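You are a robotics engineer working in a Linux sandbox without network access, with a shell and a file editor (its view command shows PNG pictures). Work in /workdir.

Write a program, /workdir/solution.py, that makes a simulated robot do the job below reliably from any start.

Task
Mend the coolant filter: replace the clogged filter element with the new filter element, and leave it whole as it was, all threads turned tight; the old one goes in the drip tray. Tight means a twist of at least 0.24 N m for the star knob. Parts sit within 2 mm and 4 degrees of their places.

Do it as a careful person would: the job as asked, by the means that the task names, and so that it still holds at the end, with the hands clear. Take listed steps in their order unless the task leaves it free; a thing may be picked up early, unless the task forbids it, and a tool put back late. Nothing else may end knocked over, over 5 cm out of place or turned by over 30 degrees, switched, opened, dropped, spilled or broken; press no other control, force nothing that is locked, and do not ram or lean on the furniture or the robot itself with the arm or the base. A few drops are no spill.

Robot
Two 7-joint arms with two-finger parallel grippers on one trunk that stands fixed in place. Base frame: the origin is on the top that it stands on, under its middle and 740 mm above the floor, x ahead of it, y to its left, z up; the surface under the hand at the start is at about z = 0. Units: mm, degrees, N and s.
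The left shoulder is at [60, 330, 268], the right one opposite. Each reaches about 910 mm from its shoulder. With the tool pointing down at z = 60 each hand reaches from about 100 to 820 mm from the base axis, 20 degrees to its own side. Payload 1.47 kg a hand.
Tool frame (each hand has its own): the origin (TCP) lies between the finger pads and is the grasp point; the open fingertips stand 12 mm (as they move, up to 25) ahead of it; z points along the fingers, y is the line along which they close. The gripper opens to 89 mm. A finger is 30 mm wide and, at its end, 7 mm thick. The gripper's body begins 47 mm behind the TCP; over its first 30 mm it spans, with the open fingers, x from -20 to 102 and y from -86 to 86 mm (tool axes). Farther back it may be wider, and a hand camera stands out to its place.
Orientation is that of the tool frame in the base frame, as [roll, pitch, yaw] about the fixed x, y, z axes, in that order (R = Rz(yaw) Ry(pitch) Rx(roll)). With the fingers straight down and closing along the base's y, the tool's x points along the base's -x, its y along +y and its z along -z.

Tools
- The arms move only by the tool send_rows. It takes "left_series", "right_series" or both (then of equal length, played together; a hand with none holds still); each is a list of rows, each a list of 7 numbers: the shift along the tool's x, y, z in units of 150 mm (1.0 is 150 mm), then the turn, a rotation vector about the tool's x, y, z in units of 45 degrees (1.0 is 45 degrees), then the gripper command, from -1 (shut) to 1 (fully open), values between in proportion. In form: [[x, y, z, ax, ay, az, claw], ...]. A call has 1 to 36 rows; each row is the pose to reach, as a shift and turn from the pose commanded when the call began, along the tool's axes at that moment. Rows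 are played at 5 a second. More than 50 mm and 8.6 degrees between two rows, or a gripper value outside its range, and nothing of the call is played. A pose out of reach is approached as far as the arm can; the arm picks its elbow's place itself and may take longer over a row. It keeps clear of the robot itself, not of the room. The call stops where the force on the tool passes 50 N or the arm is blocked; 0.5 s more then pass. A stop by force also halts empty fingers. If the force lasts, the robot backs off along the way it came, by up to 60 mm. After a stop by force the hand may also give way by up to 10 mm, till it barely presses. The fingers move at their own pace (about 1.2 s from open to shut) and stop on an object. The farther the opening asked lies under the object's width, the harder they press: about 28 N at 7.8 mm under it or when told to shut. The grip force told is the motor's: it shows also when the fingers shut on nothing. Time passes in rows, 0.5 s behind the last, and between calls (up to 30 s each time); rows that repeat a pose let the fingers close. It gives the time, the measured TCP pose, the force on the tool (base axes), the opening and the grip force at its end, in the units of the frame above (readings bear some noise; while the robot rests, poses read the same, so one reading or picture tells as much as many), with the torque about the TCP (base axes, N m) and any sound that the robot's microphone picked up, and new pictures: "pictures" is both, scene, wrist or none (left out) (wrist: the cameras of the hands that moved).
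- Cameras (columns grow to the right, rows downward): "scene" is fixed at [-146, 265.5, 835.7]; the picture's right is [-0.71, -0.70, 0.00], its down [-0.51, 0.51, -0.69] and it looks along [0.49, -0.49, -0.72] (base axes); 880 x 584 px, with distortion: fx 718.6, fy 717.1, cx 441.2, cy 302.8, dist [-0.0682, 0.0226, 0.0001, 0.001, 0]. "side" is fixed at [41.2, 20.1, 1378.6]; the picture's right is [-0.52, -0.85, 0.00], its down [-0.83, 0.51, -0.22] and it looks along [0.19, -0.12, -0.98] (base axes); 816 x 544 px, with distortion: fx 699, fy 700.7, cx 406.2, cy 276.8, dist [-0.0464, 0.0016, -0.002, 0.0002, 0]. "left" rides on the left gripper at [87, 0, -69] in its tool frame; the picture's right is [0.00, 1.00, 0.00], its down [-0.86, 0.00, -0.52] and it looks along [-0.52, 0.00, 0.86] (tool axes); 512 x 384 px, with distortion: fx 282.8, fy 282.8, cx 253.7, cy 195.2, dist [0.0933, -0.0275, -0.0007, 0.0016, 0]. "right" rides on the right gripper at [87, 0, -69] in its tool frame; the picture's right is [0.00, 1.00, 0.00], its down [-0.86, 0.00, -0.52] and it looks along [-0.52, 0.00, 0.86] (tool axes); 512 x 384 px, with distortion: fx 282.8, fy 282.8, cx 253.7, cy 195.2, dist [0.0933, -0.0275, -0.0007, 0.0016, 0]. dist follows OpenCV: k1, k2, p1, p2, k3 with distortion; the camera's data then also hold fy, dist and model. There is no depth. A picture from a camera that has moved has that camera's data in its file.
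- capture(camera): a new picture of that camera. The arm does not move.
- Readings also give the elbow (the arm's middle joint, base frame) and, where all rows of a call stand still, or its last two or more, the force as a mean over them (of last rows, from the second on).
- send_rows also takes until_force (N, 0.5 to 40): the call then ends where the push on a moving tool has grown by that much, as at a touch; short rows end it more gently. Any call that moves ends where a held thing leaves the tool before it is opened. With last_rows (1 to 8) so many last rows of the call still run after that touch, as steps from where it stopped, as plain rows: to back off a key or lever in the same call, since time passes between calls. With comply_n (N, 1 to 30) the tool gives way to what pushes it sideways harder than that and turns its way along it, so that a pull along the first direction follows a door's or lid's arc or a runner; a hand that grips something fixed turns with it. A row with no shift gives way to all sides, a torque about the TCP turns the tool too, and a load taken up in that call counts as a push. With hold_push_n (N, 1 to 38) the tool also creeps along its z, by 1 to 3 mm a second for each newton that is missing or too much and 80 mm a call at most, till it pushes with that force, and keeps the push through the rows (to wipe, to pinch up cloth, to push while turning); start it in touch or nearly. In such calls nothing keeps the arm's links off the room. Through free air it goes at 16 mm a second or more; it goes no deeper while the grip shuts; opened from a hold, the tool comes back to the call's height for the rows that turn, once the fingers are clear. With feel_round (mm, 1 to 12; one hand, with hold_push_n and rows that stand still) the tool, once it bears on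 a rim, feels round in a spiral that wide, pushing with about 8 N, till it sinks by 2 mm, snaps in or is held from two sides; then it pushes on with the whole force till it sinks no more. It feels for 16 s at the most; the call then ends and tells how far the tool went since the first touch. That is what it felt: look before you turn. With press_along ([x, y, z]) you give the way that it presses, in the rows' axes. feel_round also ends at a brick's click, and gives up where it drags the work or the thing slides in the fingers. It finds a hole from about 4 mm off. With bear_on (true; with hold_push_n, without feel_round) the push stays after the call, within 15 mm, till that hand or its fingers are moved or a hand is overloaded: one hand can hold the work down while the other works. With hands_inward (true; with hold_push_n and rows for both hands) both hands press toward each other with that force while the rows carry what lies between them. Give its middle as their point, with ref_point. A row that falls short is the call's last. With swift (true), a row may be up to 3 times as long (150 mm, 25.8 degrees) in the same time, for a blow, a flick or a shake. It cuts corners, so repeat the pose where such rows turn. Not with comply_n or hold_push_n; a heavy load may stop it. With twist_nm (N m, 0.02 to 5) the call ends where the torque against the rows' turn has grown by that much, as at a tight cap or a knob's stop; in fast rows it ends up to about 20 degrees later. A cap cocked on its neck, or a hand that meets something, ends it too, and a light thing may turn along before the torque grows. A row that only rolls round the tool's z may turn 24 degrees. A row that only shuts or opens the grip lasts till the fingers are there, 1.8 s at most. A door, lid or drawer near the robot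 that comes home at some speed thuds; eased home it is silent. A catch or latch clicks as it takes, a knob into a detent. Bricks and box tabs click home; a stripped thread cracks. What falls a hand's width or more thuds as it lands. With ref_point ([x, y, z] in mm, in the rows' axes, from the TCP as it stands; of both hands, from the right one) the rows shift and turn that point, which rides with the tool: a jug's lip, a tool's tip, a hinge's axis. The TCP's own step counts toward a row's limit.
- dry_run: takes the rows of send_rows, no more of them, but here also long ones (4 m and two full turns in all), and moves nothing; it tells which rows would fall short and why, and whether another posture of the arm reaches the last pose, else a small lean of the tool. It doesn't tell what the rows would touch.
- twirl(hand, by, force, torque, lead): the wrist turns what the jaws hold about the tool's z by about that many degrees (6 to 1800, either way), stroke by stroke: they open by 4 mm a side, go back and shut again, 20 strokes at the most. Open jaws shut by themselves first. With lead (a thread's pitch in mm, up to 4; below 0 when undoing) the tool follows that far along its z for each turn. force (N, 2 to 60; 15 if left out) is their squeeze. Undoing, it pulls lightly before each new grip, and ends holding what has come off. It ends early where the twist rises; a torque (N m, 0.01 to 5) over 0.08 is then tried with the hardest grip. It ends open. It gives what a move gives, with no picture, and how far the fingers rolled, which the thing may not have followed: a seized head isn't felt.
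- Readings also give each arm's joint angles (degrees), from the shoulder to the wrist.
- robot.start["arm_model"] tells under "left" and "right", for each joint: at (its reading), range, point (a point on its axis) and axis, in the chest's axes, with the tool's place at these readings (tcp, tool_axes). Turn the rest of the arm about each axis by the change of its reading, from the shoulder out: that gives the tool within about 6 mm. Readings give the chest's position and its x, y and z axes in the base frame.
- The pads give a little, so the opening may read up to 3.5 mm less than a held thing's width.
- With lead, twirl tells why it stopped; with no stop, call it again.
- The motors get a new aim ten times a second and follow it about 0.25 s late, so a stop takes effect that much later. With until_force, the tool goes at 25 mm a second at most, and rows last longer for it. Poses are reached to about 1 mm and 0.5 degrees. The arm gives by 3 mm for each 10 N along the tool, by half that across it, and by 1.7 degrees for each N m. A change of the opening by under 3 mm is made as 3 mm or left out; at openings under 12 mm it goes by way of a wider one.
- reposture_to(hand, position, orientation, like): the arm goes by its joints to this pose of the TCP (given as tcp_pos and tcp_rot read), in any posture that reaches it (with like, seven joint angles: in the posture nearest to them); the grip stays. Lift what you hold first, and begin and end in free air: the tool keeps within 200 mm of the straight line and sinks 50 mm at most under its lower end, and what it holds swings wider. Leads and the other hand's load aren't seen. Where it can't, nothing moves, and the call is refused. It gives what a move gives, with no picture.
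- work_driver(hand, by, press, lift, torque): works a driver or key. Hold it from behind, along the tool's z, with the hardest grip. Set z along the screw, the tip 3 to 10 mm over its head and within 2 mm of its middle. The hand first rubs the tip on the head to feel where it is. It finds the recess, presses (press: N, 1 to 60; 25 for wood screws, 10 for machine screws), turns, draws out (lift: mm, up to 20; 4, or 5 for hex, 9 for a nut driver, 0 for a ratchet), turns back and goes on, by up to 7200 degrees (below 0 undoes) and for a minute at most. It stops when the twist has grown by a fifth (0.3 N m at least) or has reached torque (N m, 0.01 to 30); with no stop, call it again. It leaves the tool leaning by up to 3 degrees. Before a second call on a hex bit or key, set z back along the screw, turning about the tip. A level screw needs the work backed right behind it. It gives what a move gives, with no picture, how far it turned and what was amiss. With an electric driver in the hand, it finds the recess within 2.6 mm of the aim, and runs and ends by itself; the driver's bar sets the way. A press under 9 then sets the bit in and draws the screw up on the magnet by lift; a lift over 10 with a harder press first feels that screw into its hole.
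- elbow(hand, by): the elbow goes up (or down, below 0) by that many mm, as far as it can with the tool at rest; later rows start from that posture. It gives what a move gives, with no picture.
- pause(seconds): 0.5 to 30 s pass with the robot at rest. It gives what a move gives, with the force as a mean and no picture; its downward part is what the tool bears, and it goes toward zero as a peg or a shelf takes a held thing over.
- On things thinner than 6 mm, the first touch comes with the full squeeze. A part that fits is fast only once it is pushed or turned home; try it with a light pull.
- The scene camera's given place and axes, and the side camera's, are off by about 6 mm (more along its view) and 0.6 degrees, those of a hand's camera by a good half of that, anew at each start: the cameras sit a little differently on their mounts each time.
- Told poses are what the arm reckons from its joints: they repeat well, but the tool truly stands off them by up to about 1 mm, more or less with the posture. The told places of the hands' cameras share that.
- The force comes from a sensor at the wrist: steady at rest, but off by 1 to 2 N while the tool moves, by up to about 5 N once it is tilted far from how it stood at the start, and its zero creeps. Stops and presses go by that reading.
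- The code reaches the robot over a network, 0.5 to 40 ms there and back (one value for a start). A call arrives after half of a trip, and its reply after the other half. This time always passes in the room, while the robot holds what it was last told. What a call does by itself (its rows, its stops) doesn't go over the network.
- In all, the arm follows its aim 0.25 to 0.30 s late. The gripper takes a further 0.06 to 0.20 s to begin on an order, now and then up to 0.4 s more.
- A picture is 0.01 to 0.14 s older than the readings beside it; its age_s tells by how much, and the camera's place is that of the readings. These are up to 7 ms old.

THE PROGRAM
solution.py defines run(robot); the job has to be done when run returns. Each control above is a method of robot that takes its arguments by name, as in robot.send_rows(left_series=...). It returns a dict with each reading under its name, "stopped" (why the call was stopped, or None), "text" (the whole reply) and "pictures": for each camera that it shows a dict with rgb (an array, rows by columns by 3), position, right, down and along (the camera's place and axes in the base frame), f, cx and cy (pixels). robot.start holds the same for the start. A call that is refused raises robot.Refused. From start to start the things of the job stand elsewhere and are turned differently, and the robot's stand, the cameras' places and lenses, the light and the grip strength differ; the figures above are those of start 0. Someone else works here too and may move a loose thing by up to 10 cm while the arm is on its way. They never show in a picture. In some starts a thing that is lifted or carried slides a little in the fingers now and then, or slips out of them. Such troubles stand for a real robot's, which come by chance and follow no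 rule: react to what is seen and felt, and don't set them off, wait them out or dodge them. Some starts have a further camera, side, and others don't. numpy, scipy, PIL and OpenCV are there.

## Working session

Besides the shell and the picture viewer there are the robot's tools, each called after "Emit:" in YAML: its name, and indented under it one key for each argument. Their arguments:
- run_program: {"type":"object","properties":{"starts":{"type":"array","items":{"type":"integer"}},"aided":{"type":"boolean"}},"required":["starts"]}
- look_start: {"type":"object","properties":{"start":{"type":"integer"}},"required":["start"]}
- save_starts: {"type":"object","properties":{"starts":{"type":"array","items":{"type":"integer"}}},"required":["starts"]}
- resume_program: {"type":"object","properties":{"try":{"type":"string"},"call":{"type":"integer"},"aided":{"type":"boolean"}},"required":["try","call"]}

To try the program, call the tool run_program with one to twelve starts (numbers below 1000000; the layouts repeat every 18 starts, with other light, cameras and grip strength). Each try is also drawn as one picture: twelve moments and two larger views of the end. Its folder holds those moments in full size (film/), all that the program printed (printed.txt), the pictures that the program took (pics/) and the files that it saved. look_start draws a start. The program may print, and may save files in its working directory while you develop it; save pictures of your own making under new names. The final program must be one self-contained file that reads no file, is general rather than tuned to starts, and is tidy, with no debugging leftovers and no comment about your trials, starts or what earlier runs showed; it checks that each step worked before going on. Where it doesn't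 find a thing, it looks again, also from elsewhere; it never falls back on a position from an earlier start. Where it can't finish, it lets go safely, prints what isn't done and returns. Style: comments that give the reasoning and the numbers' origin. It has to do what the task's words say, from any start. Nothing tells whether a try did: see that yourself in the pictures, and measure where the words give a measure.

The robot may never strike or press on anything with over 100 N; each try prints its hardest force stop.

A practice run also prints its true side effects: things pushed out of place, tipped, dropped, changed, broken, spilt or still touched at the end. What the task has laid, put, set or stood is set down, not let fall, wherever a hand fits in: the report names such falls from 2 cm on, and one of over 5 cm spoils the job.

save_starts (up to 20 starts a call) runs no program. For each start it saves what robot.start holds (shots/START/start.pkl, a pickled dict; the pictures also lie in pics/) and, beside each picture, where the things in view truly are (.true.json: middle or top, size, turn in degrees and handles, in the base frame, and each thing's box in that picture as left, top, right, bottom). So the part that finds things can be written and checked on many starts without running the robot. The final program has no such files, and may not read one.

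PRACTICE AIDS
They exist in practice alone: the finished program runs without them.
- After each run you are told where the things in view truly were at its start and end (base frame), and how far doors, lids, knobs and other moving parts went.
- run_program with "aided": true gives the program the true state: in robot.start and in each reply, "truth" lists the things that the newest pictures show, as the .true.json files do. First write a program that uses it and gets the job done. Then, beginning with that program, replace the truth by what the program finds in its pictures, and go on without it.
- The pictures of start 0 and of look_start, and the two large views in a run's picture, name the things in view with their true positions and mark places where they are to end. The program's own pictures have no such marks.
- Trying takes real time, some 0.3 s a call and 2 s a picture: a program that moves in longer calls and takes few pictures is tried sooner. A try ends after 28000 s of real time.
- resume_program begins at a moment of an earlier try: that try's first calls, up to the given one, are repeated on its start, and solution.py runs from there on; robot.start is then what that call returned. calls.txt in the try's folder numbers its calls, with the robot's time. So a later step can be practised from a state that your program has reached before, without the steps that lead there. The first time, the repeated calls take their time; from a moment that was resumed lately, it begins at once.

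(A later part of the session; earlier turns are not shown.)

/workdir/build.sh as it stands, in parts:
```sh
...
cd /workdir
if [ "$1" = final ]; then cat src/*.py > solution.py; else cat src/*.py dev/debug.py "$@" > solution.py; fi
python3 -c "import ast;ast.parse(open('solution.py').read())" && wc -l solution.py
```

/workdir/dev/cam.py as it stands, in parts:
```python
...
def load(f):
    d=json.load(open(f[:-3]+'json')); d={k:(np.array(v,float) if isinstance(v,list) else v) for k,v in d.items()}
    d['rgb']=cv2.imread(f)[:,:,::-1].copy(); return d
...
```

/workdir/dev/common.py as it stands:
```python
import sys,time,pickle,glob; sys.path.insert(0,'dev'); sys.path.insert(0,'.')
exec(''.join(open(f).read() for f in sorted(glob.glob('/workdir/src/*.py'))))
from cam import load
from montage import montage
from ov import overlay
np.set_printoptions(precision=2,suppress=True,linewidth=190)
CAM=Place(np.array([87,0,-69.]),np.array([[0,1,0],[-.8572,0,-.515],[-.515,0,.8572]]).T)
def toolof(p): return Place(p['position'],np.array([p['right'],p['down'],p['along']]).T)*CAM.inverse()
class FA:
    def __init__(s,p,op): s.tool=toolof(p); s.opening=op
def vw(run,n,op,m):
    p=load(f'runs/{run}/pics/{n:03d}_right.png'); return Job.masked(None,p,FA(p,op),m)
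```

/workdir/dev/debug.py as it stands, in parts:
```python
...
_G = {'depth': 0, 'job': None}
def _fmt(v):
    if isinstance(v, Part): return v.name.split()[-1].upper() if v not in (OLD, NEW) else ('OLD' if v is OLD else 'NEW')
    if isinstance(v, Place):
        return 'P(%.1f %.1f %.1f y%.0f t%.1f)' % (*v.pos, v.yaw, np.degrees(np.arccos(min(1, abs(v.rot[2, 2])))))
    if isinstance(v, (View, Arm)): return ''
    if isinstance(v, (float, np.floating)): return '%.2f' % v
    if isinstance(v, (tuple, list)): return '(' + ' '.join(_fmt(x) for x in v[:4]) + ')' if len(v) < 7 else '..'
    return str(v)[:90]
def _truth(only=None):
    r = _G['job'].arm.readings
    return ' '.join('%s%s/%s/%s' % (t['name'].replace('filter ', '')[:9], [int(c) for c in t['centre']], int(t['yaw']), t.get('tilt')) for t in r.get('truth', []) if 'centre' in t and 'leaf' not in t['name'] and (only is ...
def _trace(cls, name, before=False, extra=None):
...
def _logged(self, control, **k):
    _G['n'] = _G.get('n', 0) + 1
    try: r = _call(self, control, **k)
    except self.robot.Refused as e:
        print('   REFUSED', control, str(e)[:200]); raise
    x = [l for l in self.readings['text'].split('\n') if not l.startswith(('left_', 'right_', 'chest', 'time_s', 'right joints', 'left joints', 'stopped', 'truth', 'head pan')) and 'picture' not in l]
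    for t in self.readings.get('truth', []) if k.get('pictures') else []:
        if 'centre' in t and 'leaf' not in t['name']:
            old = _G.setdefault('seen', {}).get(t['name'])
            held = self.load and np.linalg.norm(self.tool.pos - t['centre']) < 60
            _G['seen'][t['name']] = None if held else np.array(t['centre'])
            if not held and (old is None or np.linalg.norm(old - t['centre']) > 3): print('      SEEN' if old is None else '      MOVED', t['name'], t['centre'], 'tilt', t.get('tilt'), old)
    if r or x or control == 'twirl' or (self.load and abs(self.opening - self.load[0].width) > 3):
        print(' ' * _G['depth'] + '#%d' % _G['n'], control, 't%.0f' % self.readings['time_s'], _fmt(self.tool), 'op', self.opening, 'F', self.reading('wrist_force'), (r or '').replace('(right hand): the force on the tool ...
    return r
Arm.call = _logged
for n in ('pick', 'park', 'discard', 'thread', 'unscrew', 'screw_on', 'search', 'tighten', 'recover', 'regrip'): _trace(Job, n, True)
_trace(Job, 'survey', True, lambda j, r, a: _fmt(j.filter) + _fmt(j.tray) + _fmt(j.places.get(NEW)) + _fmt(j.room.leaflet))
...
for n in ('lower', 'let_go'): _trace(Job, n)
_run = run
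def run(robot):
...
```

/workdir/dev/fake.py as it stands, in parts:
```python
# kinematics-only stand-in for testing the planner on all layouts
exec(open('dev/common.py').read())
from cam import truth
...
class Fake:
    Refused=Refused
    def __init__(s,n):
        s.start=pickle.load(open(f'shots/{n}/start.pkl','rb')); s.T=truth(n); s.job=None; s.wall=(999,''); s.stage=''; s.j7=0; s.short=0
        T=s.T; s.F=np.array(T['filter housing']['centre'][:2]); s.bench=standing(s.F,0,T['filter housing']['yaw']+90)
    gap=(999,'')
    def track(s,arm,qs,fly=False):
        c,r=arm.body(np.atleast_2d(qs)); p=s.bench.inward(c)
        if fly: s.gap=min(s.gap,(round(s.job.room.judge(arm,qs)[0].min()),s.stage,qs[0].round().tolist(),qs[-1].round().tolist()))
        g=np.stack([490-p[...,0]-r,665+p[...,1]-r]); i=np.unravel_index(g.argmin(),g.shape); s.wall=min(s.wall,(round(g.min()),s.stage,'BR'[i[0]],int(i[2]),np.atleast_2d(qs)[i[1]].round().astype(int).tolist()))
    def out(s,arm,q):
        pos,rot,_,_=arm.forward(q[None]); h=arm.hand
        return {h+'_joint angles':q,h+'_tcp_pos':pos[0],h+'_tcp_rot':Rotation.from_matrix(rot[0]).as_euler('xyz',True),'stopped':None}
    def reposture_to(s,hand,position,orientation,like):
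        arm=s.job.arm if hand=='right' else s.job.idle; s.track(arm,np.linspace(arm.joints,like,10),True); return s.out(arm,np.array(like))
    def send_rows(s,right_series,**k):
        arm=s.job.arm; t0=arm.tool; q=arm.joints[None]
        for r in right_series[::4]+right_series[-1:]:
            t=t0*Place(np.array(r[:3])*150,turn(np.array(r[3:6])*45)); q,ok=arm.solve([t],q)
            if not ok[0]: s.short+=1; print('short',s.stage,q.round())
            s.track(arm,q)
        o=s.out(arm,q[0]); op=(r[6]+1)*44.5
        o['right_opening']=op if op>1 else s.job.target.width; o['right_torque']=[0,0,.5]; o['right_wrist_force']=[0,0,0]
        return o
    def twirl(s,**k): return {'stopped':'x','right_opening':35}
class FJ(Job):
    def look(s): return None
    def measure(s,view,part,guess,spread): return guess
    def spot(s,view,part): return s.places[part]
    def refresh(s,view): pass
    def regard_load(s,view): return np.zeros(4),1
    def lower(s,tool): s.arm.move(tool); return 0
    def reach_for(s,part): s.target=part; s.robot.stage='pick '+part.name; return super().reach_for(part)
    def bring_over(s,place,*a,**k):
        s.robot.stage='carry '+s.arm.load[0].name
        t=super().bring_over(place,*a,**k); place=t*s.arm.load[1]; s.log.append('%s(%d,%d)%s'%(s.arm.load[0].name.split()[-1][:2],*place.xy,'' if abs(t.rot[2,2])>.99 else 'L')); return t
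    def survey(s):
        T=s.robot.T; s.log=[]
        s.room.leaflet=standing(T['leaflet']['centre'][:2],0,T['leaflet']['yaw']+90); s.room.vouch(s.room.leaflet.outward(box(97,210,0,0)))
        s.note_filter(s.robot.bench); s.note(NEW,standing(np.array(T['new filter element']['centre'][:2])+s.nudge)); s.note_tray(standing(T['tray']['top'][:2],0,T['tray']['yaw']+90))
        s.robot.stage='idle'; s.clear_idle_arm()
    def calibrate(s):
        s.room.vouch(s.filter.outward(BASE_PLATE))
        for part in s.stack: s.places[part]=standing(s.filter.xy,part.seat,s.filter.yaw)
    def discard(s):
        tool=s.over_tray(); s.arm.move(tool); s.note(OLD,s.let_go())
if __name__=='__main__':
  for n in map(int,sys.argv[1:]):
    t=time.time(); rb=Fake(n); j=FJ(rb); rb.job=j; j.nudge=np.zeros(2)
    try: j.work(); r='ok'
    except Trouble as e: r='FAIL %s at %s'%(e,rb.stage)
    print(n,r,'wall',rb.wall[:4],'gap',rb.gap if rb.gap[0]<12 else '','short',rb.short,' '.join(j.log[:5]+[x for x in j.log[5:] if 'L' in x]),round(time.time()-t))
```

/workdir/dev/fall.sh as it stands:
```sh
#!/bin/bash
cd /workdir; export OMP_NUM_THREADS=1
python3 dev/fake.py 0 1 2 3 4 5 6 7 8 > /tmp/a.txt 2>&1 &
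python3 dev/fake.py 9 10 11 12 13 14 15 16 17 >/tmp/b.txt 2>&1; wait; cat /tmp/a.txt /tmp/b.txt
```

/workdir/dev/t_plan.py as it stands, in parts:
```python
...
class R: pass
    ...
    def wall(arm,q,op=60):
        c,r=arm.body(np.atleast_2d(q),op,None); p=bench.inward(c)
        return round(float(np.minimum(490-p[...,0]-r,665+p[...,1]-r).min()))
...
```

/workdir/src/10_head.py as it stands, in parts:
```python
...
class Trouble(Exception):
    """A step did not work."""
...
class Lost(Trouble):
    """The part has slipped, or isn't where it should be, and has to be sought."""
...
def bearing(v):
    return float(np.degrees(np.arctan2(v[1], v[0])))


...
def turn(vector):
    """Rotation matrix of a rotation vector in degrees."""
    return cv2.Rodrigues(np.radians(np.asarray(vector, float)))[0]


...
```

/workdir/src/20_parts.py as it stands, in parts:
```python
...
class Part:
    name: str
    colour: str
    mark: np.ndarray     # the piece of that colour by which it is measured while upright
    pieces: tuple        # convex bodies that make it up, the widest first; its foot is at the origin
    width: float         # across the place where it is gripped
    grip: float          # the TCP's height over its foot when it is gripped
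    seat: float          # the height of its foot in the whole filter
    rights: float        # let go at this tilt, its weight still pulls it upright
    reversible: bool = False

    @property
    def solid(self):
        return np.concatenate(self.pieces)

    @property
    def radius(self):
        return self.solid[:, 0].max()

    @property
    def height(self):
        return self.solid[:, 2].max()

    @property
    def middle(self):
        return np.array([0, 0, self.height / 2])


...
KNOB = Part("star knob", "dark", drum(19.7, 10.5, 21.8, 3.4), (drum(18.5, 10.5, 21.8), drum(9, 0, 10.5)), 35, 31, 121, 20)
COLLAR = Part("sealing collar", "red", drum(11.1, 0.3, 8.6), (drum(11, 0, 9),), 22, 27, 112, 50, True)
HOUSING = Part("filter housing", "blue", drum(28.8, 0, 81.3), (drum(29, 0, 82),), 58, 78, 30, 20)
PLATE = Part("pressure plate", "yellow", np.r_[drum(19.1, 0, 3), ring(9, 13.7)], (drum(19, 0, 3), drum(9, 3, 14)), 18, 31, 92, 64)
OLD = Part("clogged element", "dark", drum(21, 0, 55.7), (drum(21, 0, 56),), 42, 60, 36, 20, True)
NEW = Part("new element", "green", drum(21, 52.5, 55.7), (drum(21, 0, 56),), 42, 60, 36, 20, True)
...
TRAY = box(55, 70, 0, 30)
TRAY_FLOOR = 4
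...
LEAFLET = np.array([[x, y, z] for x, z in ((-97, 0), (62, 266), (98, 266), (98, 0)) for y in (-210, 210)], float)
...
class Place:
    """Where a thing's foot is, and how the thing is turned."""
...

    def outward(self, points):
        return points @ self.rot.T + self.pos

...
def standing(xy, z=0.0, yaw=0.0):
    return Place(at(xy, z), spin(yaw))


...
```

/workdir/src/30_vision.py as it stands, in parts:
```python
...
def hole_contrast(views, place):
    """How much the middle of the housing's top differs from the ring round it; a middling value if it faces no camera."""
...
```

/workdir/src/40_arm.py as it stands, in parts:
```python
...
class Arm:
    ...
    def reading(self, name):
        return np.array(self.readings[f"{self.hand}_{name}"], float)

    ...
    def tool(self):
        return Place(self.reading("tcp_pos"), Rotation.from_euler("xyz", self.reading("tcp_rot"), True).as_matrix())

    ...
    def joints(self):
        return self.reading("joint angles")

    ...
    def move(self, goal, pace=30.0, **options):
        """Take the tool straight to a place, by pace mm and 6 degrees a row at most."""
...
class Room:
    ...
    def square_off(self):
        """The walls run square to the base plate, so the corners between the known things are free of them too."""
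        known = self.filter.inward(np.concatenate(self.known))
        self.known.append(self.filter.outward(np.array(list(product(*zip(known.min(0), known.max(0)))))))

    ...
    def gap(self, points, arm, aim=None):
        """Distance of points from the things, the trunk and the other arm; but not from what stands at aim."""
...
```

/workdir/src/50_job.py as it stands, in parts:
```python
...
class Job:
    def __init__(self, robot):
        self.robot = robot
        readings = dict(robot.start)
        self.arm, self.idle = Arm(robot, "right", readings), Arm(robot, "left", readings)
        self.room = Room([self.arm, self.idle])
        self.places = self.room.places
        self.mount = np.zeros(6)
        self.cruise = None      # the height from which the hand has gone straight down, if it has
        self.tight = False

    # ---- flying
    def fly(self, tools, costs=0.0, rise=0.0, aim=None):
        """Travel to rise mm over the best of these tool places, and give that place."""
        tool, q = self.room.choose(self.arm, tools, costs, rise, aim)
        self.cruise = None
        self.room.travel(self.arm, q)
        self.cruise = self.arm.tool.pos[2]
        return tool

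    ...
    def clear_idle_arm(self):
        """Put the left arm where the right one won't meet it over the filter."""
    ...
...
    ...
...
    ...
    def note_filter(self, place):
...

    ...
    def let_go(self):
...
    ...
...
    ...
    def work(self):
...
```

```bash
        tools = [Place(at(idle.base + reach * unit(azimuth), z), downward(azimuth + yaw))
                 for azimuth, reach, z, yaw in product(range(-90, 136, 15), (260, 340, 420), (400, 540), (0, 120))]
        q, reached = idle.solve(tools, [idle.seed(tool, 0) for tool in tools])
        centres, radii = idle.body(q)
        needed = np.array([at(goal + (self.arm.base - goal) * back, z) for back in (0, 0.2) for z in range(200, 601, 100)])
        clear = (np.linalg.norm(centres[:, :, None] - needed, axis=-1).min(2) - radii).min(1)
        gap, score = room.judge(idle, q)
        # The right wrist needs 120 mm round its axis; only beyond that do the walls decide.
        score += 15 * np.minimum(clear, 120) + np.minimum(clear, 200)
        for i in np.argsort(np.where(reached & (gap > 0), -score, np.inf))[:4]:
            try:
                return room.travel(idle, q[i])
            except NoRoom:
                continue

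    # ---- looking

    def masked(self, picture, arm):
        """A hand camera's view, without the fingers and what they hold."""
        view, half, tip = View(picture, self.mount), arm.opening / 2, fingertip(arm.opening)
        for side in (-1, 1):
            finger = [[x, side * (half + out), tip - back] for x in (-16, 16)
                      for out, back in ((-0.5, -1), (9, -1), (-0.5, 60), (40, 60))]
            view.hide(arm.tool.outward(np.array(finger)))
        if arm.load:
            part, held = arm.load
            view.hide((arm.tool * held).outward(drum(part.radius + 3, -10, part.height)))
        return view

    def look(self):
        self.arm.send([np.zeros(6)], pictures="wrist")
        return self.masked(self.arm.readings["pictures"]["right"], self.arm)

    def look_from(self, tools, costs=0.0):
        """Yield the view from the best of these tool places, if the arm gets there well clear of any wall."""
        try:
            _, q = self.room.choose(self.arm, tools, costs)
            centres, radii = self.arm.body(q[None])
            if (self.room.wall_gap(centres) - radii).min() < -50:
                return
            self.cruise = None
            self.room.travel(self.arm, q)
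        except NoRoom:
            return
        yield self.look()

    def circle(self, xy, height, sides, aside=0.0):
        """Yield views of a point from several sides, with the TCP this high and this far toward that side."""
        azimuth = bearing(xy - self.arm.base)
        shifts = np.array(list(product((0, 40, 80), (0, 50), (-20, 0, 20))))
        for side in sides:
            tools = [Place(at(xy - back * unit(azimuth) + aside * unit(azimuth + side + yaw), height + up),
                           downward(azimuth + side + yaw)) for back, up, yaw in shifts]
            yield from self.look_from(tools, np.abs(shifts) @ [0.2, 0.2, 0.1])

    def lookouts(self):
        """Take the hand camera round the bench, high over everything, and yield its views."""
        between = (self.arm.base + self.idle.base) / 2
        for shift, yaw in product(([280, -120], [280, 80], [330, -300]), (180, 90, 270, 0)):
            yield from self.look_from([Place(at(between + shift, 370), downward(yaw + d)) for d in (-20, 0, 20)])

    def on_bench(self, view, point):
        """Could a loose thing be at this point, or is it a drawing on the leaflet or a piece of the filter?"""
        sight = np.linspace(view.camera.pos, point, 60)
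        if self.room.leaflet and leaflet_gap(self.room.leaflet, sight).min() < 0:
            return False
        return not within(self.room.filter, BASE_PLATE, point)

    def note_filter(self, place):
        self.room.filter = place
        for part in (OLD, PLATE, HOUSING, COLLAR, KNOB):
            self.places[part] = standing(place.xy, part.seat)

    def note_tray(self, views):
        """Look for the tray in these views; True if it is there."""
        match, place = find_tray(views, self.on_bench)
        if match > 0.5:
            self.room.tray = place
            self.room.known.append(place.outward(TRAY))
        return match > 0.5

    def measure(self, view, part, guess, spread):
        """An upright part's place from its outline, sought within about spread mm of a guess; None if it isn't there."""
        def place(x):
            return standing(x[:2], guess.pos[2], x[2])

        start = np.r_[guess.xy, guess.yaw]
        if part is KNOB and spread > 5:
            start[2] = max(range(0, 60, 5), key=lambda yaw: view.match(place([*guess.xy, yaw]).outward(part.mark), "dark"))
        x, share = fit(lambda x: [(view, part.mark, place(x), part.colour)], start,
                       np.array([spread, spread, 15 if part is KNOB else 0.01]), (10, 5, 2))
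        return place(x) if share > 0.4 else None

    def spot(self, view, part):
        """Update a loose, upright part's place if the view shows it there or up to 14 cm off; True if it does."""
        def allowed(view, point):
            others = [place.xy for other, place in self.places.items() if other is not part]
            return (np.linalg.norm(point[:2] - self.places[part].xy) < 140 and self.on_bench(view, point)
                    and not within(self.room.tray, TRAY, point) and cdist([point[:2]], others).min() > 25)

        for match, xy in sightings([view], part.mark, part.colour, 0, allowed)[:3]:
            place = match > 0.45 and self.measure(view, part, standing(xy), 10)
            if place and view.match(place.outward(part.mark), part.colour)[0] > 0.55:
                self.places[part] = place
                return True
        return False

    def handy(self, part):
        """Does a part stand upright on the open bench?"""
        return self.places[part].tilt == 0 and self.places[part].pos[2] == 0

    def refresh(self, view):
        """Someone may have moved the loose parts: update their places, and give those that were seen."""
        return [part for part in list(self.places) if self.handy(part) and self.spot(view, part)]

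    def survey(self):
        """Find the leaflet, the filter, the new element and the tray to within some 25 mm."""
        room, arms = self.room, {"left": self.idle, "right": self.arm}
        views = [self.masked(picture, arms[name]) if name in arms else View(picture)
                 for name, picture in self.robot.start["pictures"].items()]
        lookouts = self.lookouts()
        while True:
            room.leaflet = room.leaflet or find_leaflet(views)
            if room.leaflet:
                room.known.append(room.leaflet.outward(LEAFLET))
            housings = sightings(views, HOUSING.mark, "blue", HOUSING.seat, self.on_bench)
            if not room.filter and housings and housings[0][0] > 0.35:
                self.note_filter(standing(housings[0][1]))
            elements = sightings(views, NEW.mark, "green", 0, self.on_bench)
            if elements and elements[0][0] > 0.5:
                self.places[NEW] = standing(elements[0][1])
            found = {"leaflet": room.leaflet, "filter": room.filter, "tray": self.note_tray(views), NEW.name: NEW in self.places}
            if len(views) == len(self.robot.start["pictures"]):
                self.clear_idle_arm()
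            if all(found.values()):
                return
            views.append(next(lookouts, None))
            if views[-1] is None:
                raise Trouble("not found: " + ", ".join(name for name in found if not found[name]))

    def calibrate(self):
        """Find the filter's axis and the hand camera's true place on its mount.

        Seen from several sides the filter stays put while the mount's error
        turns with the hand, so one fit tells the two apart.
        """
        room = self.room
        views = list(self.circle(room.filter.xy, 330, (-100, 0, 100)))
        near = sightings(views, HOUSING.mark, "blue", HOUSING.seat, lambda _, p: np.linalg.norm(p[:2] - room.filter.xy) < 60)
        if near and near[0][0] > 0.25:
            self.note_filter(standing(near[0][1]))
        views += self.circle(room.filter.xy, 215, (130, 45, -45, -130))
        if len(views) < 3:
            raise Trouble("the filter could not be viewed from enough sides")

        def scene(x, pieces):
            for view in views:
                view.remount(x[3:])
            return [(view, shape, standing(x[:2], z, x[2]), colour) for view in views for shape, z, colour in pieces]

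        # The mount is off by about 3 mm and 0.35 degrees.
        spread = np.array([20, 20, 10, 3, 3, 3, 0.35, 0.35, 0.35])
        pieces = [(HOUSING.mark, HOUSING.seat, "blue")]
        x, _ = fit(lambda x: scene(x, pieces), np.r_[room.filter.xy, np.zeros(7)], spread, (24, 12, 6))
        x[2] = max(range(0, 180, 5), key=lambda yaw: sum(
            view.match(standing(x[:2], 0, yaw).outward(BASE_PLATE), "slate")[0] for view in views))
        pieces.append((BASE_PLATE, 0, "slate"))
        x, share = fit(lambda x: scene(x, pieces), np.r_[x[:3], np.zeros(6)], spread, first=x)
        if share < 0.4:
            raise Trouble("the filter's outline is not clear")
        self.mount = x[3:]
        self.note_filter(standing(x[:2], 0, x[2]))
        room.square_off()
        self.places[KNOB] = self.measure(views[-1], KNOB, self.places[KNOB], 6) or self.places[KNOB]
        for view in views:
            self.refresh(view)

    def bare(self, view, part):
        """Hide in a view all that is known and might pass for a lost part, or stand in front of it."""
        room = self.room
        for other, place in self.places.items():
            view.hide(place.outward(drum(other.radius + 2, -1, other.height + 1)))
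        for (x, y), rounding, top in FIXTURE[1:]:
            view.hide(room.filter.outward(np.r_[drum(rounding, 6, top) + [x, y, 0], drum(rounding, 6, top) - [x, y, 0]]))
        view.hide(room.leaflet.outward(LEAFLET))
        if part is PLATE:
            view.hide(room.tray.outward(TRAY * 1.1))
        view.discount(room.filter.outward(BASE_PLATE))
        return view

    def seen_on_rod(self, views, part):
        """Note a part's place if it is on the rod.  A stuck part stands 15 mm or more over its seat."""
        z = height_on_rod(views, part, self.room.filter.xy)
        if z is not None:
            self.places[part] = standing(self.room.filter.xy, part.seat if z < part.seat + 8 and part is not KNOB else z)
        return z is not None

    def locate(self, part):
        """Seek a lost part: on the rod, round the place where the hand lost it, then all over the bench."""
        arm, room, tried = self.arm, self.room, []
        near = arm.tool.xy
        # Up there the hand is clear of the part, however it lies.
        arm.move(arm.tool.raised(max(150 - arm.tool.pos[2], 0)))
        if np.linalg.norm(near - room.filter.xy) < 40 and self.seen_on_rod(list(self.circle(room.filter.xy, 215, (-45, 45))), part):
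            return

        def allowed(_, point):
            return room.wall_gap(point) > -60 and all(np.linalg.norm(point[:2] - xy) > 25 for xy in tried)

        for view in chain(self.circle(near, 300, (0, 120, -120)), self.lookouts()):
            for match, xy in sightings([self.bare(view, part)], part.solid, part.colour, 0, allowed)[:1]:
                if match < 0.2:
                    continue
                tried.append(xy)
                views = [self.bare(close, part) for close in self.circle(xy, 140, (-130, -45, 45, 130), 50)]
                match, place = find_pose(views, part, xy, room.floor)
                if match > 0.6:
                    middle = place.outward(part.middle)
                    self.places[part] = standing(middle) if place.tilt < 10 and not room.floor(middle) else place
                    return
        raise Trouble(f"the {part.name} is nowhere to be seen")

    # ---- taking

    def grasps(self, part, place):
        """Tool places for gripping a part, however it lies, and their costs.  The fingers close level, across its axis."""
        axis, low = place.rot[:, 2], place.outward(part.solid)[:, 2].min()
        yaws = bearing(axis) + np.array([0, 180])
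        if abs(axis[2]) > 0.98:
            yaws = place.yaw + np.arange(0, 360, 60 if part is KNOB else 20)
        # The pads' middle, 12 mm ahead of the TCP, takes a fallen part by its widest piece.
        pads = place.outward(np.array([0, 0, part.grip - 12]) if place.tilt < 40 else part.pieces[0].mean(0))
        tools, costs = [], []
        for lean, yaw in product(range(-40, 41, 10), yaws):
            rot = downward(yaw, lean)
            tool = Place(pads - 12 * rot[:, 2], rot)
            tools.append(tool.raised(max(low + 1.8 - tool.outward(finger_corners(part.width))[:, 2].min(), 0)))
            # The less the tool has to lean to stand the part up, the better; most of all toward its camera.
            later = upright_lean(part, axis @ rot)
            costs.append(abs(lean) + 2 * abs(later) + 3 * max(later - 25, 0))
        return tools, np.array(costs)

    def open_for(self, part):
        """Some 10 mm of room on either side of the grip, or of the whole part if it may lie anyhow."""
        upright = part in self.places and self.places[part].tilt == 0
        self.arm.set_fingers(max(part.width + 20, 2 * part.radius + (6 if upright else 20)))

    def reach_for(self, part):
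        """Bring the open fingers round a part."""
        arm, place = self.arm, self.places[part]
        self.open_for(part)
        rise = ROD_TOP + 25 - place.pos[2] if self.room.on_rod(part) else 90
        grasp = place.inverse() * self.fly(*self.grasps(part, place), max(rise, 35), place.outward(part.middle)[:2])
        if self.handy(part):
            if part not in self.refresh(self.look()):
                raise Lost(f"the {part.name} is not where it was")
            seen = self.places[part]
            if np.linalg.norm(seen.xy - place.xy) > 15 or (part is KNOB and abs(wrap(seen.yaw - place.yaw, 60)) > 10):
                raise Trouble(f"the {part.name} has been moved")
            place = Place(seen.pos, place.rot)
        # The last look is taken with the fingertips 8 mm over the part.
        over = place.outward(part.solid)[:, 2].max() + 8 - (place * grasp).outward(finger_corners(arm.opening))[:, 2].min()
        arm.move((place * grasp).raised(over), pace=20)
        seen = place.tilt == 0 and self.measure(self.look(), part, place, 3)
        if seen and np.linalg.norm(seen.xy - place.xy) < 6:
            place = standing(seen.xy, place.pos[2], place.yaw + wrap(seen.yaw - place.yaw, 60))
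            arm.move((place * grasp).raised(over - 4))
        if arm.move(place * grasp, pace=4, until_force=6):
            raise Lost(f"the fingers met something on their way to the {part.name}")
        self.places[part] = place

    def pick(self, part):
        """Take a part from where it is, on the rod or on the bench, and lift it clear."""
        arm, on_rod = self.arm, self.room.on_rod(part)
        self.reach_for(part)
        if part is KNOB and on_rod:
            self.unscrew()
        arm.set_fingers(0)
        width = part.width if self.places[part].tilt < 40 else 2 * part.radius
        # The pads give by up to 3.5 mm, and the knob's star is 5 mm wider across its points.
        if not -3.5 < arm.opening - width < (6 if part is KNOB else 3.5):
            raise Lost(f"the fingers did not close on the {part.name}")
        arm.load, arm.gripped = (part, arm.tool.inverse() * self.places.pop(part)), arm.opening
        self.ascend(np.inf if on_rod else 45)

    # ---- putting

    def bring_over(self, spots, costs, leans, rise, step=20):
        """Carry the load to rise mm over the best of these spots; gives the tool's place for setting it there.

        leans are counted from the lean that stands it upright, and cost 3 a degree.
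        """
        part, held = self.arm.load
        tools, totals = [], []
        for lean, yaw in product(leans, range(0, 360, step)):
            tool = Place(np.zeros(3), downward(yaw, upright_lean(part, held.rot[:, 2]) + lean))
            place = tool * held
            # Under a steep lean a finger may be lower than the load.
            low = min(place.outward(part.solid)[:, 2].min(), tool.outward(finger_corners(self.arm.opening))[:, 2].min() - 1)
            tools += [Place(spot - at(place.outward(part.middle), low), tool.rot) for spot in spots]
            totals += [cost + 3 * abs(lean) for cost in costs]
        # Over the rod, only the rod itself is meant to be met.
        return self.fly(tools, np.array(totals), rise, spots[0][:2] if len(spots) == 1 else np.full(2, np.inf))

    def lower(self, tool, clear=12):
        """Go down till the load bears, slowly from clear mm over the tool's place on; gives how far over it that is.

        A part may have slid down in the fingers, so the whole way is felt.
        """
        arm = self.arm
        if arm.tool.pos[2] > tool.pos[2] + clear + 3:
            arm.move(tool.raised(clear), pace=5, until_force=6)
        # The light touch may be mere noise or a rub; the firmer one settles that.
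        for force in (3, 6):
            arm.move(tool.raised(-6), pace=1.5, until_force=force)
            over = arm.tool.pos[2] - tool.pos[2]
            if over < 1.5:
                break
        return over

    def let_go(self):
        """Open the hand and go up; gives the place at which the load was left, had it not slid."""
        arm, (part, held) = self.arm, self.arm.load
        place = arm.tool * held
        arm.load = None
        arm.set_fingers(max(arm.opening + 20, 2 * part.radius + 6))
        self.ascend()
        return place

    def free_spots(self, part):
        """Up to 12 patches of bench, 40 mm apart, with room for a part and the hand round it; and their costs."""
        room = self.room
        xy = np.reshape(np.mgrid[100:700:10, -600:600:10], (2, -1)).T
        points = np.c_[xy, np.zeros(len(xy))]
        reach = np.linalg.norm(xy - self.arm.base, axis=1)
        free = np.minimum(room.gap(points, self.arm), room.wall_gap(points) + 10) - part.radius
        for z in range(100, 601, 100):
            free = np.minimum(free, room.gap(points + [0, 0, z], self.arm) - (50 if z == 100 else 70))
        # Near the filter the carries are short.
        costs = 0.12 * np.linalg.norm(xy - room.filter.xy, axis=1) + 0.2 * np.maximum(340 - reach, 0)
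        costs -= np.minimum(free, 60) + 0.2 * np.minimum(free, 100)
        best = []
        for i in np.argsort(costs):
            if len(best) < 12 and free[i] > 25 and 260 < reach[i] < 620 and not within(room.tray, TRAY, points[i]):
                if all(np.linalg.norm(xy[i] - other) >= 40 for other in xy[best]):
                    best.append(i)
        if not best:
            raise NoRoom(f"no room for the {part.name}")
        return points[best], costs[best]

    def park(self):
        """Set the load on a free patch of the bench: upright, or as much nearer to that as the hand can lean."""
        arm, (part, held) = self.arm, self.arm.load
        upright, now = upright_lean(part, held.rot[:, 2]), bearing(-arm.tool.rot[2, [2, 0]])
        spots, costs = self.free_spots(part)
        for tilt in (*(-np.sign(upright) * np.array([0, part.rights / 2, part.rights, 90])), now - upright):
            # Beyond these leans the wrist or the camera would be in the bench.
            if -80 <= upright + tilt <= 45:
                try:
                    tool = self.bring_over(spots, costs, [tilt], 45 + 0.7 * abs(upright + tilt), 30)
                    break
                except NoRoom:
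                    continue
        else:
            raise NoRoom(f"no room for the {part.name}")
        self.refresh(self.look())
        if self.room.gap(at((tool * held).outward(part.middle), 0), arm) < part.radius + 15:
            raise Trouble("the patch is no longer free")
        over = self.lower(tool)
        if not -5 < over < 25:
            raise Trouble(f"the {part.name} did not meet the bench")
        place = self.let_go()
        if over > 2.5 or abs(upright) > 20 or place.tilt > 2:
            raise Lost(f"the {part.name} may not stand as it should")
        self.places[part] = standing(place.xy, 0, place.yaw)

    def discard(self):
        """Stand the load in the middle of the drip tray.  Far off, the arm has to lean it; let go, it rocks upright."""
        room = self.room
        for _ in range(4):
            aim = room.tray.xy
            tool = self.bring_over([at(aim, TRAY_FLOOR)], [0], (0, 10, -10, 20, -20), 90)
            if not any(self.note_tray([view]) for view in chain([self.look()], self.lookouts())):
                raise Trouble("the tray is nowhere to be seen")
            if self.cruise and np.linalg.norm(room.tray.xy - aim) < 12:
                break
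        else:
            raise Trouble("the tray keeps moving")
        self.arm.move(tool.raised(50), pace=12)
        if self.lower(tool) > 20:
            raise Trouble("the tray's floor was not reached")
        place = self.measure_left(OLD, standing(self.let_go().xy, TRAY_FLOOR))
        self.places[OLD] = place

    def measure_left(self, part, guess):
        place = self.measure(self.look(), part, guess, 10)
        if not place:
            raise Lost(f"the {part.name} is not where it was left")
        return place

    def thread(self):
        """Put the load over the rod and down to its seat."""
        arm, part = self.arm, self.arm.load[0]
        clear = ROD_TOP - part.seat
        tool = self.bring_over([at(self.room.filter.xy, part.seat)], [0], [0], clear + 25)
        over, before = self.lower(tool, clear + 10), np.inf
        # It may catch on the rod, the core tube or the spigot, each 15 mm or more over
        # its seat.  If it stays lower than that, it is home and has slid in the fingers.
        for _ in range(5):
            if over < 1.5 or before - over < 1:
                break
            arm.send([np.zeros(6)] * 2, hold_push_n=6, feel_round=4, press_along=(-arm.tool.rot[2]).tolist())
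            tool = Place(at(arm.tool.xy, tool.pos[2]), tool.rot)
            before, over = over, self.lower(tool, clear)
        if over > 12:
            raise Trouble(f"the {part.name} does not go down")
        self.let_go()
        if not self.seen_on_rod([self.look()], part):
            raise Lost(f"the {part.name} is not seen on the rod")

    # ---- the knob

    def twirl(self, way, **options):
        """Turn the knob by up to a full turn; gives the reason for a stop.  The elbow sags in this, and is put back."""
        arm = self.arm
        elbow = arm.reading("elbow")[2]
        stopped = arm.call("twirl", hand="right", by=360 * way, force=20, lead=PITCH * way, **options)
        self.rolled += abs(arm.readings["fingers rolled"])
        if not stopped and arm.reading("elbow")[2] < elbow - 10:
            arm.call("elbow", hand="right", by=elbow - arm.reading("elbow")[2])
        return stopped

    def unscrew(self):
        """Turn the knob till it comes off: 7 mm of thread are 5.6 turns."""
        self.rolled = 0
        for _ in range(9):
            if "come off" in str(self.twirl(-1)):
                tool = self.arm.tool
                self.places[KNOB] = standing(tool.xy, tool.pos[2] - KNOB.grip, tool.yaw)
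                return
        raise Lost("the knob does not come off")

    def screw_on(self):
        """Set the knob on the rod's end, run it down and tighten it."""
        arm = self.arm
        if self.lower(self.bring_over([at(self.room.filter.xy, ROD_TOP)], [0], [0], 30)) > 2.5:
            raise Trouble("the knob has slid in the fingers and might start askew")
        arm.load, self.rolled = None, 0
        stopped = any(self.twirl(1, torque=0.3) for _ in range(9))
        # Stiff before 4.5 turns, it is cross-threaded or bears on something that isn't home.
        if not stopped or self.rolled < 4.5 * 360:
            raise Lost("the knob did not run down its thread")
        self.tighten()
        self.open_for(KNOB)
        self.ascend()
        if not self.seen_on_rod([self.look()], KNOB):
            raise Lost("the knob is not seen on the rod")
        self.tight = True

    def tighten(self):
        """Go on in steps of 3 degrees, some 0.06 N m each, till the twist is well over the 0.24 N m asked.

        Single readings chatter by 0.25 N m, so a mean of six decides.
        """
        arm = self.arm
        arm.set_fingers(0)
        for _ in range(20):
            twists = []
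            for step in (3, 0, 0, 0, 0, 0):
                arm.send([[0, 0, 0, 0, 0, step]])
                twists.append(arm.reading("torque")[2])
            if np.mean(twists) > 0.45:
                return
        raise Lost("the knob does not get tight")

    # ---- the order of work

    def see_to(self, part, put, done):
        """Work on a part till it is done.  Each round starts from what is known, so a mishap just costs a round."""
        arm, trouble = self.arm, None
        for _ in range(24):
            try:
                if not arm.load and arm.asked == 0:
                    self.open_for(part)
                self.ascend()
                if arm.load:
                    self.park()     # and so get a fresh grip
                elif part not in self.places:
                    self.locate(part)
                elif done(part):
                    return
                else:
                    usable = self.handy(part) or self.room.on_rod(part)
                    self.pick(part)
                    if usable:
                        put()
            except Trouble as error:
                trouble = error
                if isinstance(error, Lost):
                    self.places.pop(part, None)
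        raise Trouble(trouble)

    def work(self):
        """Do the job, yielding before each step what it is."""
        room = self.room
        yield "finding the things"
        self.survey()
        self.calibrate()
        for part in (KNOB, COLLAR, HOUSING, PLATE):
            yield f"taking the {part.name} off"
            self.see_to(part, self.park, lambda p: not room.on_rod(p))
        yield "putting the clogged element in the tray"
        self.see_to(OLD, self.discard, lambda p: within(room.tray, TRAY, self.places[p].outward(p.middle), -15))
        for part in (NEW, PLATE, HOUSING, COLLAR):
            yield f"fitting the {part.name}"
            self.see_to(part, self.thread, lambda p: room.on_rod(p) and self.places[p].pos[2] == p.seat)
        yield "screwing the star knob tight"
        self.see_to(KNOB, self.screw_on, lambda _: self.tight)

    def withdraw(self):
        """Leave the hand empty and well over the work."""
        arm = self.arm
        if arm.load:
            # Straight down onto whatever is there, rather than let it fall.
            arm.move(arm.tool.raised(-arm.tool.pos[2]), pace=3, until_force=5)
            self.let_go()
        if arm.asked == 0:
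            arm.set_fingers(89)
        arm.move(arm.tool.raised(max(260 - arm.tool.pos[2], 0)))


def run(robot):
    job, step = Job(robot), None
    try:
        for step in job.work():
            print(step.capitalize())
    except (Trouble, robot.Refused) as trouble:
        print(f"Not done: {step} and all that follows it, because {trouble}.")
    else:
        print("Done: the new element is in, the knob is tight and the clogged element is in the tray.")
    try:
        job.withdraw()
    except (Trouble, robot.Refused) as trouble:
        print(f"The hand could not withdraw: {trouble}.")
EOF
grep -n "fingers rolled" -r runs/013_start0/calls.txt | head -2; head -c 600 runs/013_start0/calls.txt
```

```text
1 3.4 s reposture_to
2 5.5 s reposture_to
3 7.2 s reposture_to
4 9.0 s reposture_to
5 9.8 s send_rows
6 11.7 s reposture_to
7 13.5 s reposture_to
8 14.2 s send_rows
9 15.9 s reposture_to
10 17.4 s reposture_to
11 18.2 s send_rows
12 19.4 s reposture_to
13 20.4 s reposture_to
14 21.2 s send_rows
15 22.9 s reposture_to
16 24.5 s reposture_to
17 25.2 s send_rows
18 26.6 s reposture_to
19 27.9 s reposture_to
20 28.6 s send_rows
21 30.4 s reposture_to
22 31.9 s reposture_to
23 32.7 s send_rows
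24 35.2 s send_rows
25 37.0 s reposture_to
26 38.8 s reposture_to
27 39.7 s send_rows
28 40.5 s send_rows
```

```bash
cd /workdir && python3 - <<'EOF'
s=open('src/50_job.py').read()
s=s.replace('''        # Over the rod, only the rod itself is meant to be met.
        return self.fly(tools, np.array(totals), rise, spots[0][:2] if len(spots) == 1 else np.full(2, np.inf))''','''        return self.fly(tools, np.array(totals), rise, spots[0][:2])''')
s=s.replace("if over < 1.5 or before - over < 1:","if over < 1.5 or before - 1 < over < 12:")
s=s.replace("self.places[part].tilt == 0","self.places[part].upright").replace("place.tilt == 0","place.upright")
s=s.replace('''        arm, trouble = self.arm, None
        for _ in range(24):''','''        arm, troubles = self.arm, []
        for _ in range(30):''')
s=s.replace('''            except Trouble as error:
                trouble = error
                if isinstance(error, Lost):
                    self.places.pop(part, None)
        raise Trouble(trouble)''','''            except Lost as trouble:
                troubles.append(str(trouble))
                self.places.pop(part, None)
            except Trouble as trouble:
                troubles.append(str(trouble))
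                if troubles.count(troubles[-1]) == 3:
                    break
        raise Trouble(troubles[-1])''')
s=s.replace('''        place = self.measure_left(OLD, standing(self.let_go().xy, TRAY_FLOOR))
        self.places[OLD] = place

    def measure_left(self, part, guess):
        place = self.measure(self.look(), part, guess, 10)
        if not place:
            raise Lost(f"the {part.name} is not where it was left")
        return place
''','''        left = standing(self.let_go().xy, TRAY_FLOOR)
        self.places[OLD] = self.measure(self.look(), OLD, left, 10)
        if not self.places[OLD]:
            raise Lost("the clogged element is not where it was left")
''')
s=s.replace("        self.tight = False\n","        self.rolled = 0.0       # how far the knob has been turned\n        self.tight = False\n")
open('src/50_job.py','w').write(s)
s=open('src/20_parts.py').read()
s=s.replace('''    def outward(self''','''    @property
    def upright(self):
        return self.tilt < 0.01

    def outward(self''')
open('src/20_parts.py','w').write(s)

s=open('dev/debug.py').read()
a=s.index("for n in ('pick', 'park'"); b=s.index("_run = run")
s=s[:a]+'''for n in ('pick', 'park', 'discard', 'thread', 'unscrew', 'screw_on', 'tighten'): _trace(Job, n, True)
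_trace(Job, 'survey', True, lambda j, r, a: _fmt(j.room.filter) + _fmt(j.room.tray) + _fmt(j.places.get(NEW)) + _fmt(j.room.leaflet))
_trace(Job, 'calibrate', True, lambda j, r, a: _fmt(j.room.filter) + str(j.mount.round(2).tolist()) + _fmt(j.places[KNOB]))
_KEY = {KNOB: 'knob', COLLAR: 'collar', HOUSING: 'housing', PLATE: 'pressure', OLD: 'clogged', NEW: 'new'}
_trace(Job, 'locate', True, lambda j, r, a: _fmt(j.places[a[0]]) + ' mid %s az %.0f TRUE ' % (j.places[a[0]].outward(a[0].middle), bearing(j.places[a[0]].rot[:, 2])) + _truth(lambda t: _KEY[a[0]] in t['name']))
_trace(Job, 'reach_for', False, lambda j, r, a: _fmt(j.places[a[0]]) + ' q' + str(j.arm.joints.round().astype(int)) + ' lean %.0f' % bearing(-j.arm.tool.rot[2, [2, 0]]))
_trace(Job, 'bring_over', False, lambda j, r, a: ' q' + str(j.arm.joints.round().astype(int)))
_trace(Job, 'seen_on_rod', False, lambda j, r, a: _fmt(j.places.get(a[1])))
for n in ('lower', 'let_go'): _trace(Job, n)
_fp = find_pose
def find_pose(views, part, xy, floor):
    import pickle
    r = _fp(views, part, xy, floor); j = _G['job']
    t = [t for t in j.arm.readings.get('truth', []) if _KEY[part] in t['name'] and 'centre' in t]
    _G['k'] = _G.get('k', 0) + 1
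    pickle.dump(dict(views=[(dict(v.picture), v.hidden, v.darkness.astype(np.uint8)) for v in views], mount=j.mount, part=_fmt(part), xy=xy, truth=t, filter=(j.room.filter.pos, j.room.filter.rot), tray=(j.room.tray.pos, j.room.tray.rot)), open('pose%d.pkl' % _G['k'], 'wb'))
    print('   find_pose', _G['k'], len(views), 'views', xy, _fmt(r), ('holes %.2f %.2f' % tuple(hole_contrast(views, p) for p in (r[1], r[1] * Place(2 * part.middle, turn([0, 180, 0]))))) if part is HOUSING and r[1] else '')
    return r
_tg = Job.tighten
def _tighten(self):
    _G['tw'] = []
    try: _tg(self)
    finally: print('   twists', [round(float(np.mean(_G['tw'][i:i + 6])), 2) for i in range(1, len(_G['tw']), 6)], _G['tw'][-6:], 'op', self.arm.opening); del _G['tw']
Job.tighten = _tighten
'''+s[b:]
s=s.replace("    x = [l for l in","    if 'tw' in _G: _G['tw'].append(float(self.reading('torque')[2]))\n    x = [l for l in")
s=s.replace("or (self.load and abs(self.opening - self.load[0].width) > 3):","or control == 'elbow':")
s=s.replace("str(x)[:200] if x else '')","str(x)[:200] if x else '', self.joints.round().astype(int) if control in ('twirl', 'elbow') else '')")
s=s.replace("    if isinstance(v, (tuple, list)):","    if isinstance(v, np.ndarray) and v.size > 4: return '..'\n    if isinstance(v, (tuple, list)):")
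open('dev/debug.py','w').write(s)

s=open('dev/fake.py').read()
a=s.index("    def twirl(s,**k)")
s=s[:a].replace("s.job.target.width","(s.job.target.width if s.job.target not in s.job.places or s.job.places[s.job.target].tilt<40 else 2*s.job.target.radius) if not arm.load else arm.opening")+'''    def twirl(s,**k):
        s.n=getattr(s,'n',0)+1
        return {'stopped':'it has come off' if s.n%6==0 else None,'right_opening':35,'fingers rolled':360}
class FJ(Job):
    def look(s): return None
    def measure(s,view,part,guess,spread): return guess
    def spot(s,view,part): return True
    def note_tray(s,views): return True
    def seen_on_rod(s,views,part): s.places[part]=standing(s.room.filter.xy,part.seat); return True
    def lower(s,tool,clear=0): s.arm.move(tool); return 0
    def reach_for(s,part): s.target=part; s.robot.stage='pick '+part.name; return super().reach_for(part)
    def bring_over(s,*a,**k):
        s.robot.stage='carry '+s.arm.load[0].name
        t=super().bring_over(*a,**k); place=t*s.arm.load[1]; s.log.append('%s(%d,%d)%s'%(s.arm.load[0].name.split()[-1][:2],*place.xy,'' if abs(t.rot[2,2])>.99 else 'L')); return t
    def survey(s):
        T=s.robot.T; s.log=[]; r=s.room
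        r.leaflet=standing(T['leaflet']['centre'][:2],0,T['leaflet']['yaw']+90); r.known.append(r.leaflet.outward(LEAFLET))
        s.note_filter(s.robot.bench); s.places[NEW]=standing(np.array(T['new filter element']['centre'][:2])+s.nudge); r.tray=standing(T['tray']['top'][:2],0,T['tray']['yaw']+90); r.known.append(r.tray.outward(TRAY))
        s.robot.stage='idle'; s.clear_idle_arm()
    def calibrate(s):
        s.robot.stage='cal'; xy=s.room.filter.xy
        s.log.append('views %d+%d'%(len(list(s.circle(xy,330,(-100,0,100)))),len(list(s.circle(xy,215,(130,45,-45,-130))))))
        s.room.square_off()
if __name__=='__main__':
  for n in map(int,sys.argv[1:]):
    t=time.time(); rb=Fake(n); j=FJ(rb); rb.job=j; j.nudge=np.zeros(2)
    try: list(j.work()); r='ok'
    except Trouble as e: r='FAIL %s at %s'%(e,rb.stage)
    print(n,r,'wall',rb.wall[:4],'gap',rb.gap[:2] if rb.gap[0]<12 else '','short',rb.short,'moves',rb.moves,' '.join(j.log[:6]+[x for x in j.log[6:] if 'L' in x]),round(time.time()-t))
'''
s=s.replace("    gap=(999,'')","    gap=(999,''); moves=0").replace("        arm=s.job.arm if hand=='right'","        s.moves+=1; arm=s.job.arm if hand=='right'").replace("return {h+'_joint angles':q,","return {h+'_elbow':[0,0,0],h+'_joint angles':q,")
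open('dev/fake.py','w').write(s)
s=open('dev/common.py').read()
s=s.replace("return Job.masked(None,p,FA(p,op),m)","return Job.masked(type('J',(),{'mount':m}),p,FA(p,op))").replace("s.opening=op","s.opening=op; s.load=None")
open('dev/common.py','w').write(s)
EOF
./build.sh && time dev/fall.sh
```

```text
1442 solution.py
0 ok wall (80, 'carry clogged element', 'B', 15) gap  short 0 moves 47 views 3+4 kn(310,-70) co(350,-170) ho(340,-270) pl(280,10) el(481,-351) 8
1 ok wall (34, 'cal', 'R', 2) gap (9, 'carry pressure plate') short 0 moves 57 views 3+4 kn(270,-50) co(330,30) ho(180,-10) pl(360,-90) el(457,-250) 12
2 ok wall (22, 'cal', 'R', 2) gap  short 0 moves 65 views 3+4 kn(270,-50) co(190,0) ho(360,0) pl(120,110) el(446,-247) 13
3 ok wall (37, 'carry clogged element', 'B', 12) gap (9, 'carry pressure plate') short 0 moves 56 views 3+4 kn(259,-49) co(190,0) ho(349,-149) pl(389,190) el(611,-200) 12
4 ok wall (21, 'cal', 'R', 2) gap  short 0 moves 65 views 3+4 kn(320,230) co(220,20) ho(320,-20) pl(159,60) el(444,-237) 14
5 ok wall (53, 'cal', 'R', 2) gap  short 0 moves 61 views 3+4 kn(310,-90) co(330,50) ho(120,110) pl(330,170) el(449,-217) 14
6 ok wall (127, 'idle', 'B', 15) gap  short 0 moves 49 views 3+4 kn(320,-90) co(300,-10) ho(320,-200) pl(180,70) el(379,-391) el(180,-59)L 8
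7 ok wall (64, 'cal', 'R', 2) gap  short 0 moves 64 views 3+4 kn(340,-50) co(320,-140) ho(110,110) pl(400,-300) el(469,-108) 9
8 ok wall (170, 'idle', 'B', 1) gap (11, 'carry pressure plate') short 0 moves 52 views 3+4 kn(410,-100) co(290,-70) ho(400,-400) pl(310,20) el(524,-274) 10
9 ok wall (101, 'carry clogged element', 'B', 15) gap (9, 'carry pressure plate') short 0 moves 53 views 3+4 kn(320,-70) co(320,70) ho(340,-180) pl(160,130) el(459,-401) el(180,-9)L 10
10 ok wall (154, 'pick new element', 'B', 15) gap  short 0 moves 61 views 3+4 kn(440,-400) co(390,-70) ho(460,-150) pl(280,-70) el(770,-332) 12
11 ok wall (154, 'idle', 'B', 15) gap (10, 'carry pressure plate') short 0 moves 45 views 3+4 kn(330,-120) co(230,30) ho(310,-20) pl(340,-220) el(377,-464) el(180,-110)L 8
12 ok wall (8, 'cal', 'R', 2) gap (9, 'carry pressure plate') short 0 moves 55 views 3+4 kn(120,110) co(330,-60) ho(400,-290) pl(330,-180) el(549,-333) 12
13 ok wall (58, 'carry clogged element', 'R', 5) gap (8, 'carry pressure plate') short 0 moves 57 views 3+4 kn(310,-40) co(330,-130) ho(400,-289) pl(340,30) el(170,-114) 12
14 ok wall (13, 'carry clogged element', 'R', 2) gap  short 0 moves 77 views 3+4 kn(290,-60) co(160,70) ho(219,0) pl(180,140) el(270,-286) el(80,190)L 15
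15 ok wall (45, 'cal', 'R', 2) gap  short 0 moves 53 views 3+4 kn(310,-70) co(310,60) ho(160,140) pl(320,-170) el(472,-241) 12
16 ok wall (113, 'cal', 'R', 21) gap (10, 'carry pressure plate') short 0 moves 53 views 3+4 kn(310,-20) co(320,-140) ho(300,70) pl(310,-230) el(396,-367) 8
17 ok wall (120, 'idle', 'B', 1) gap  short 0 moves 53 views 3+4 kn(400,-380) co(420,-280) ho(350,-520) pl(500,-360) el(735,-401) 8
real	1m42.343s
user	3m12.708s
sys	0m4.840s
```

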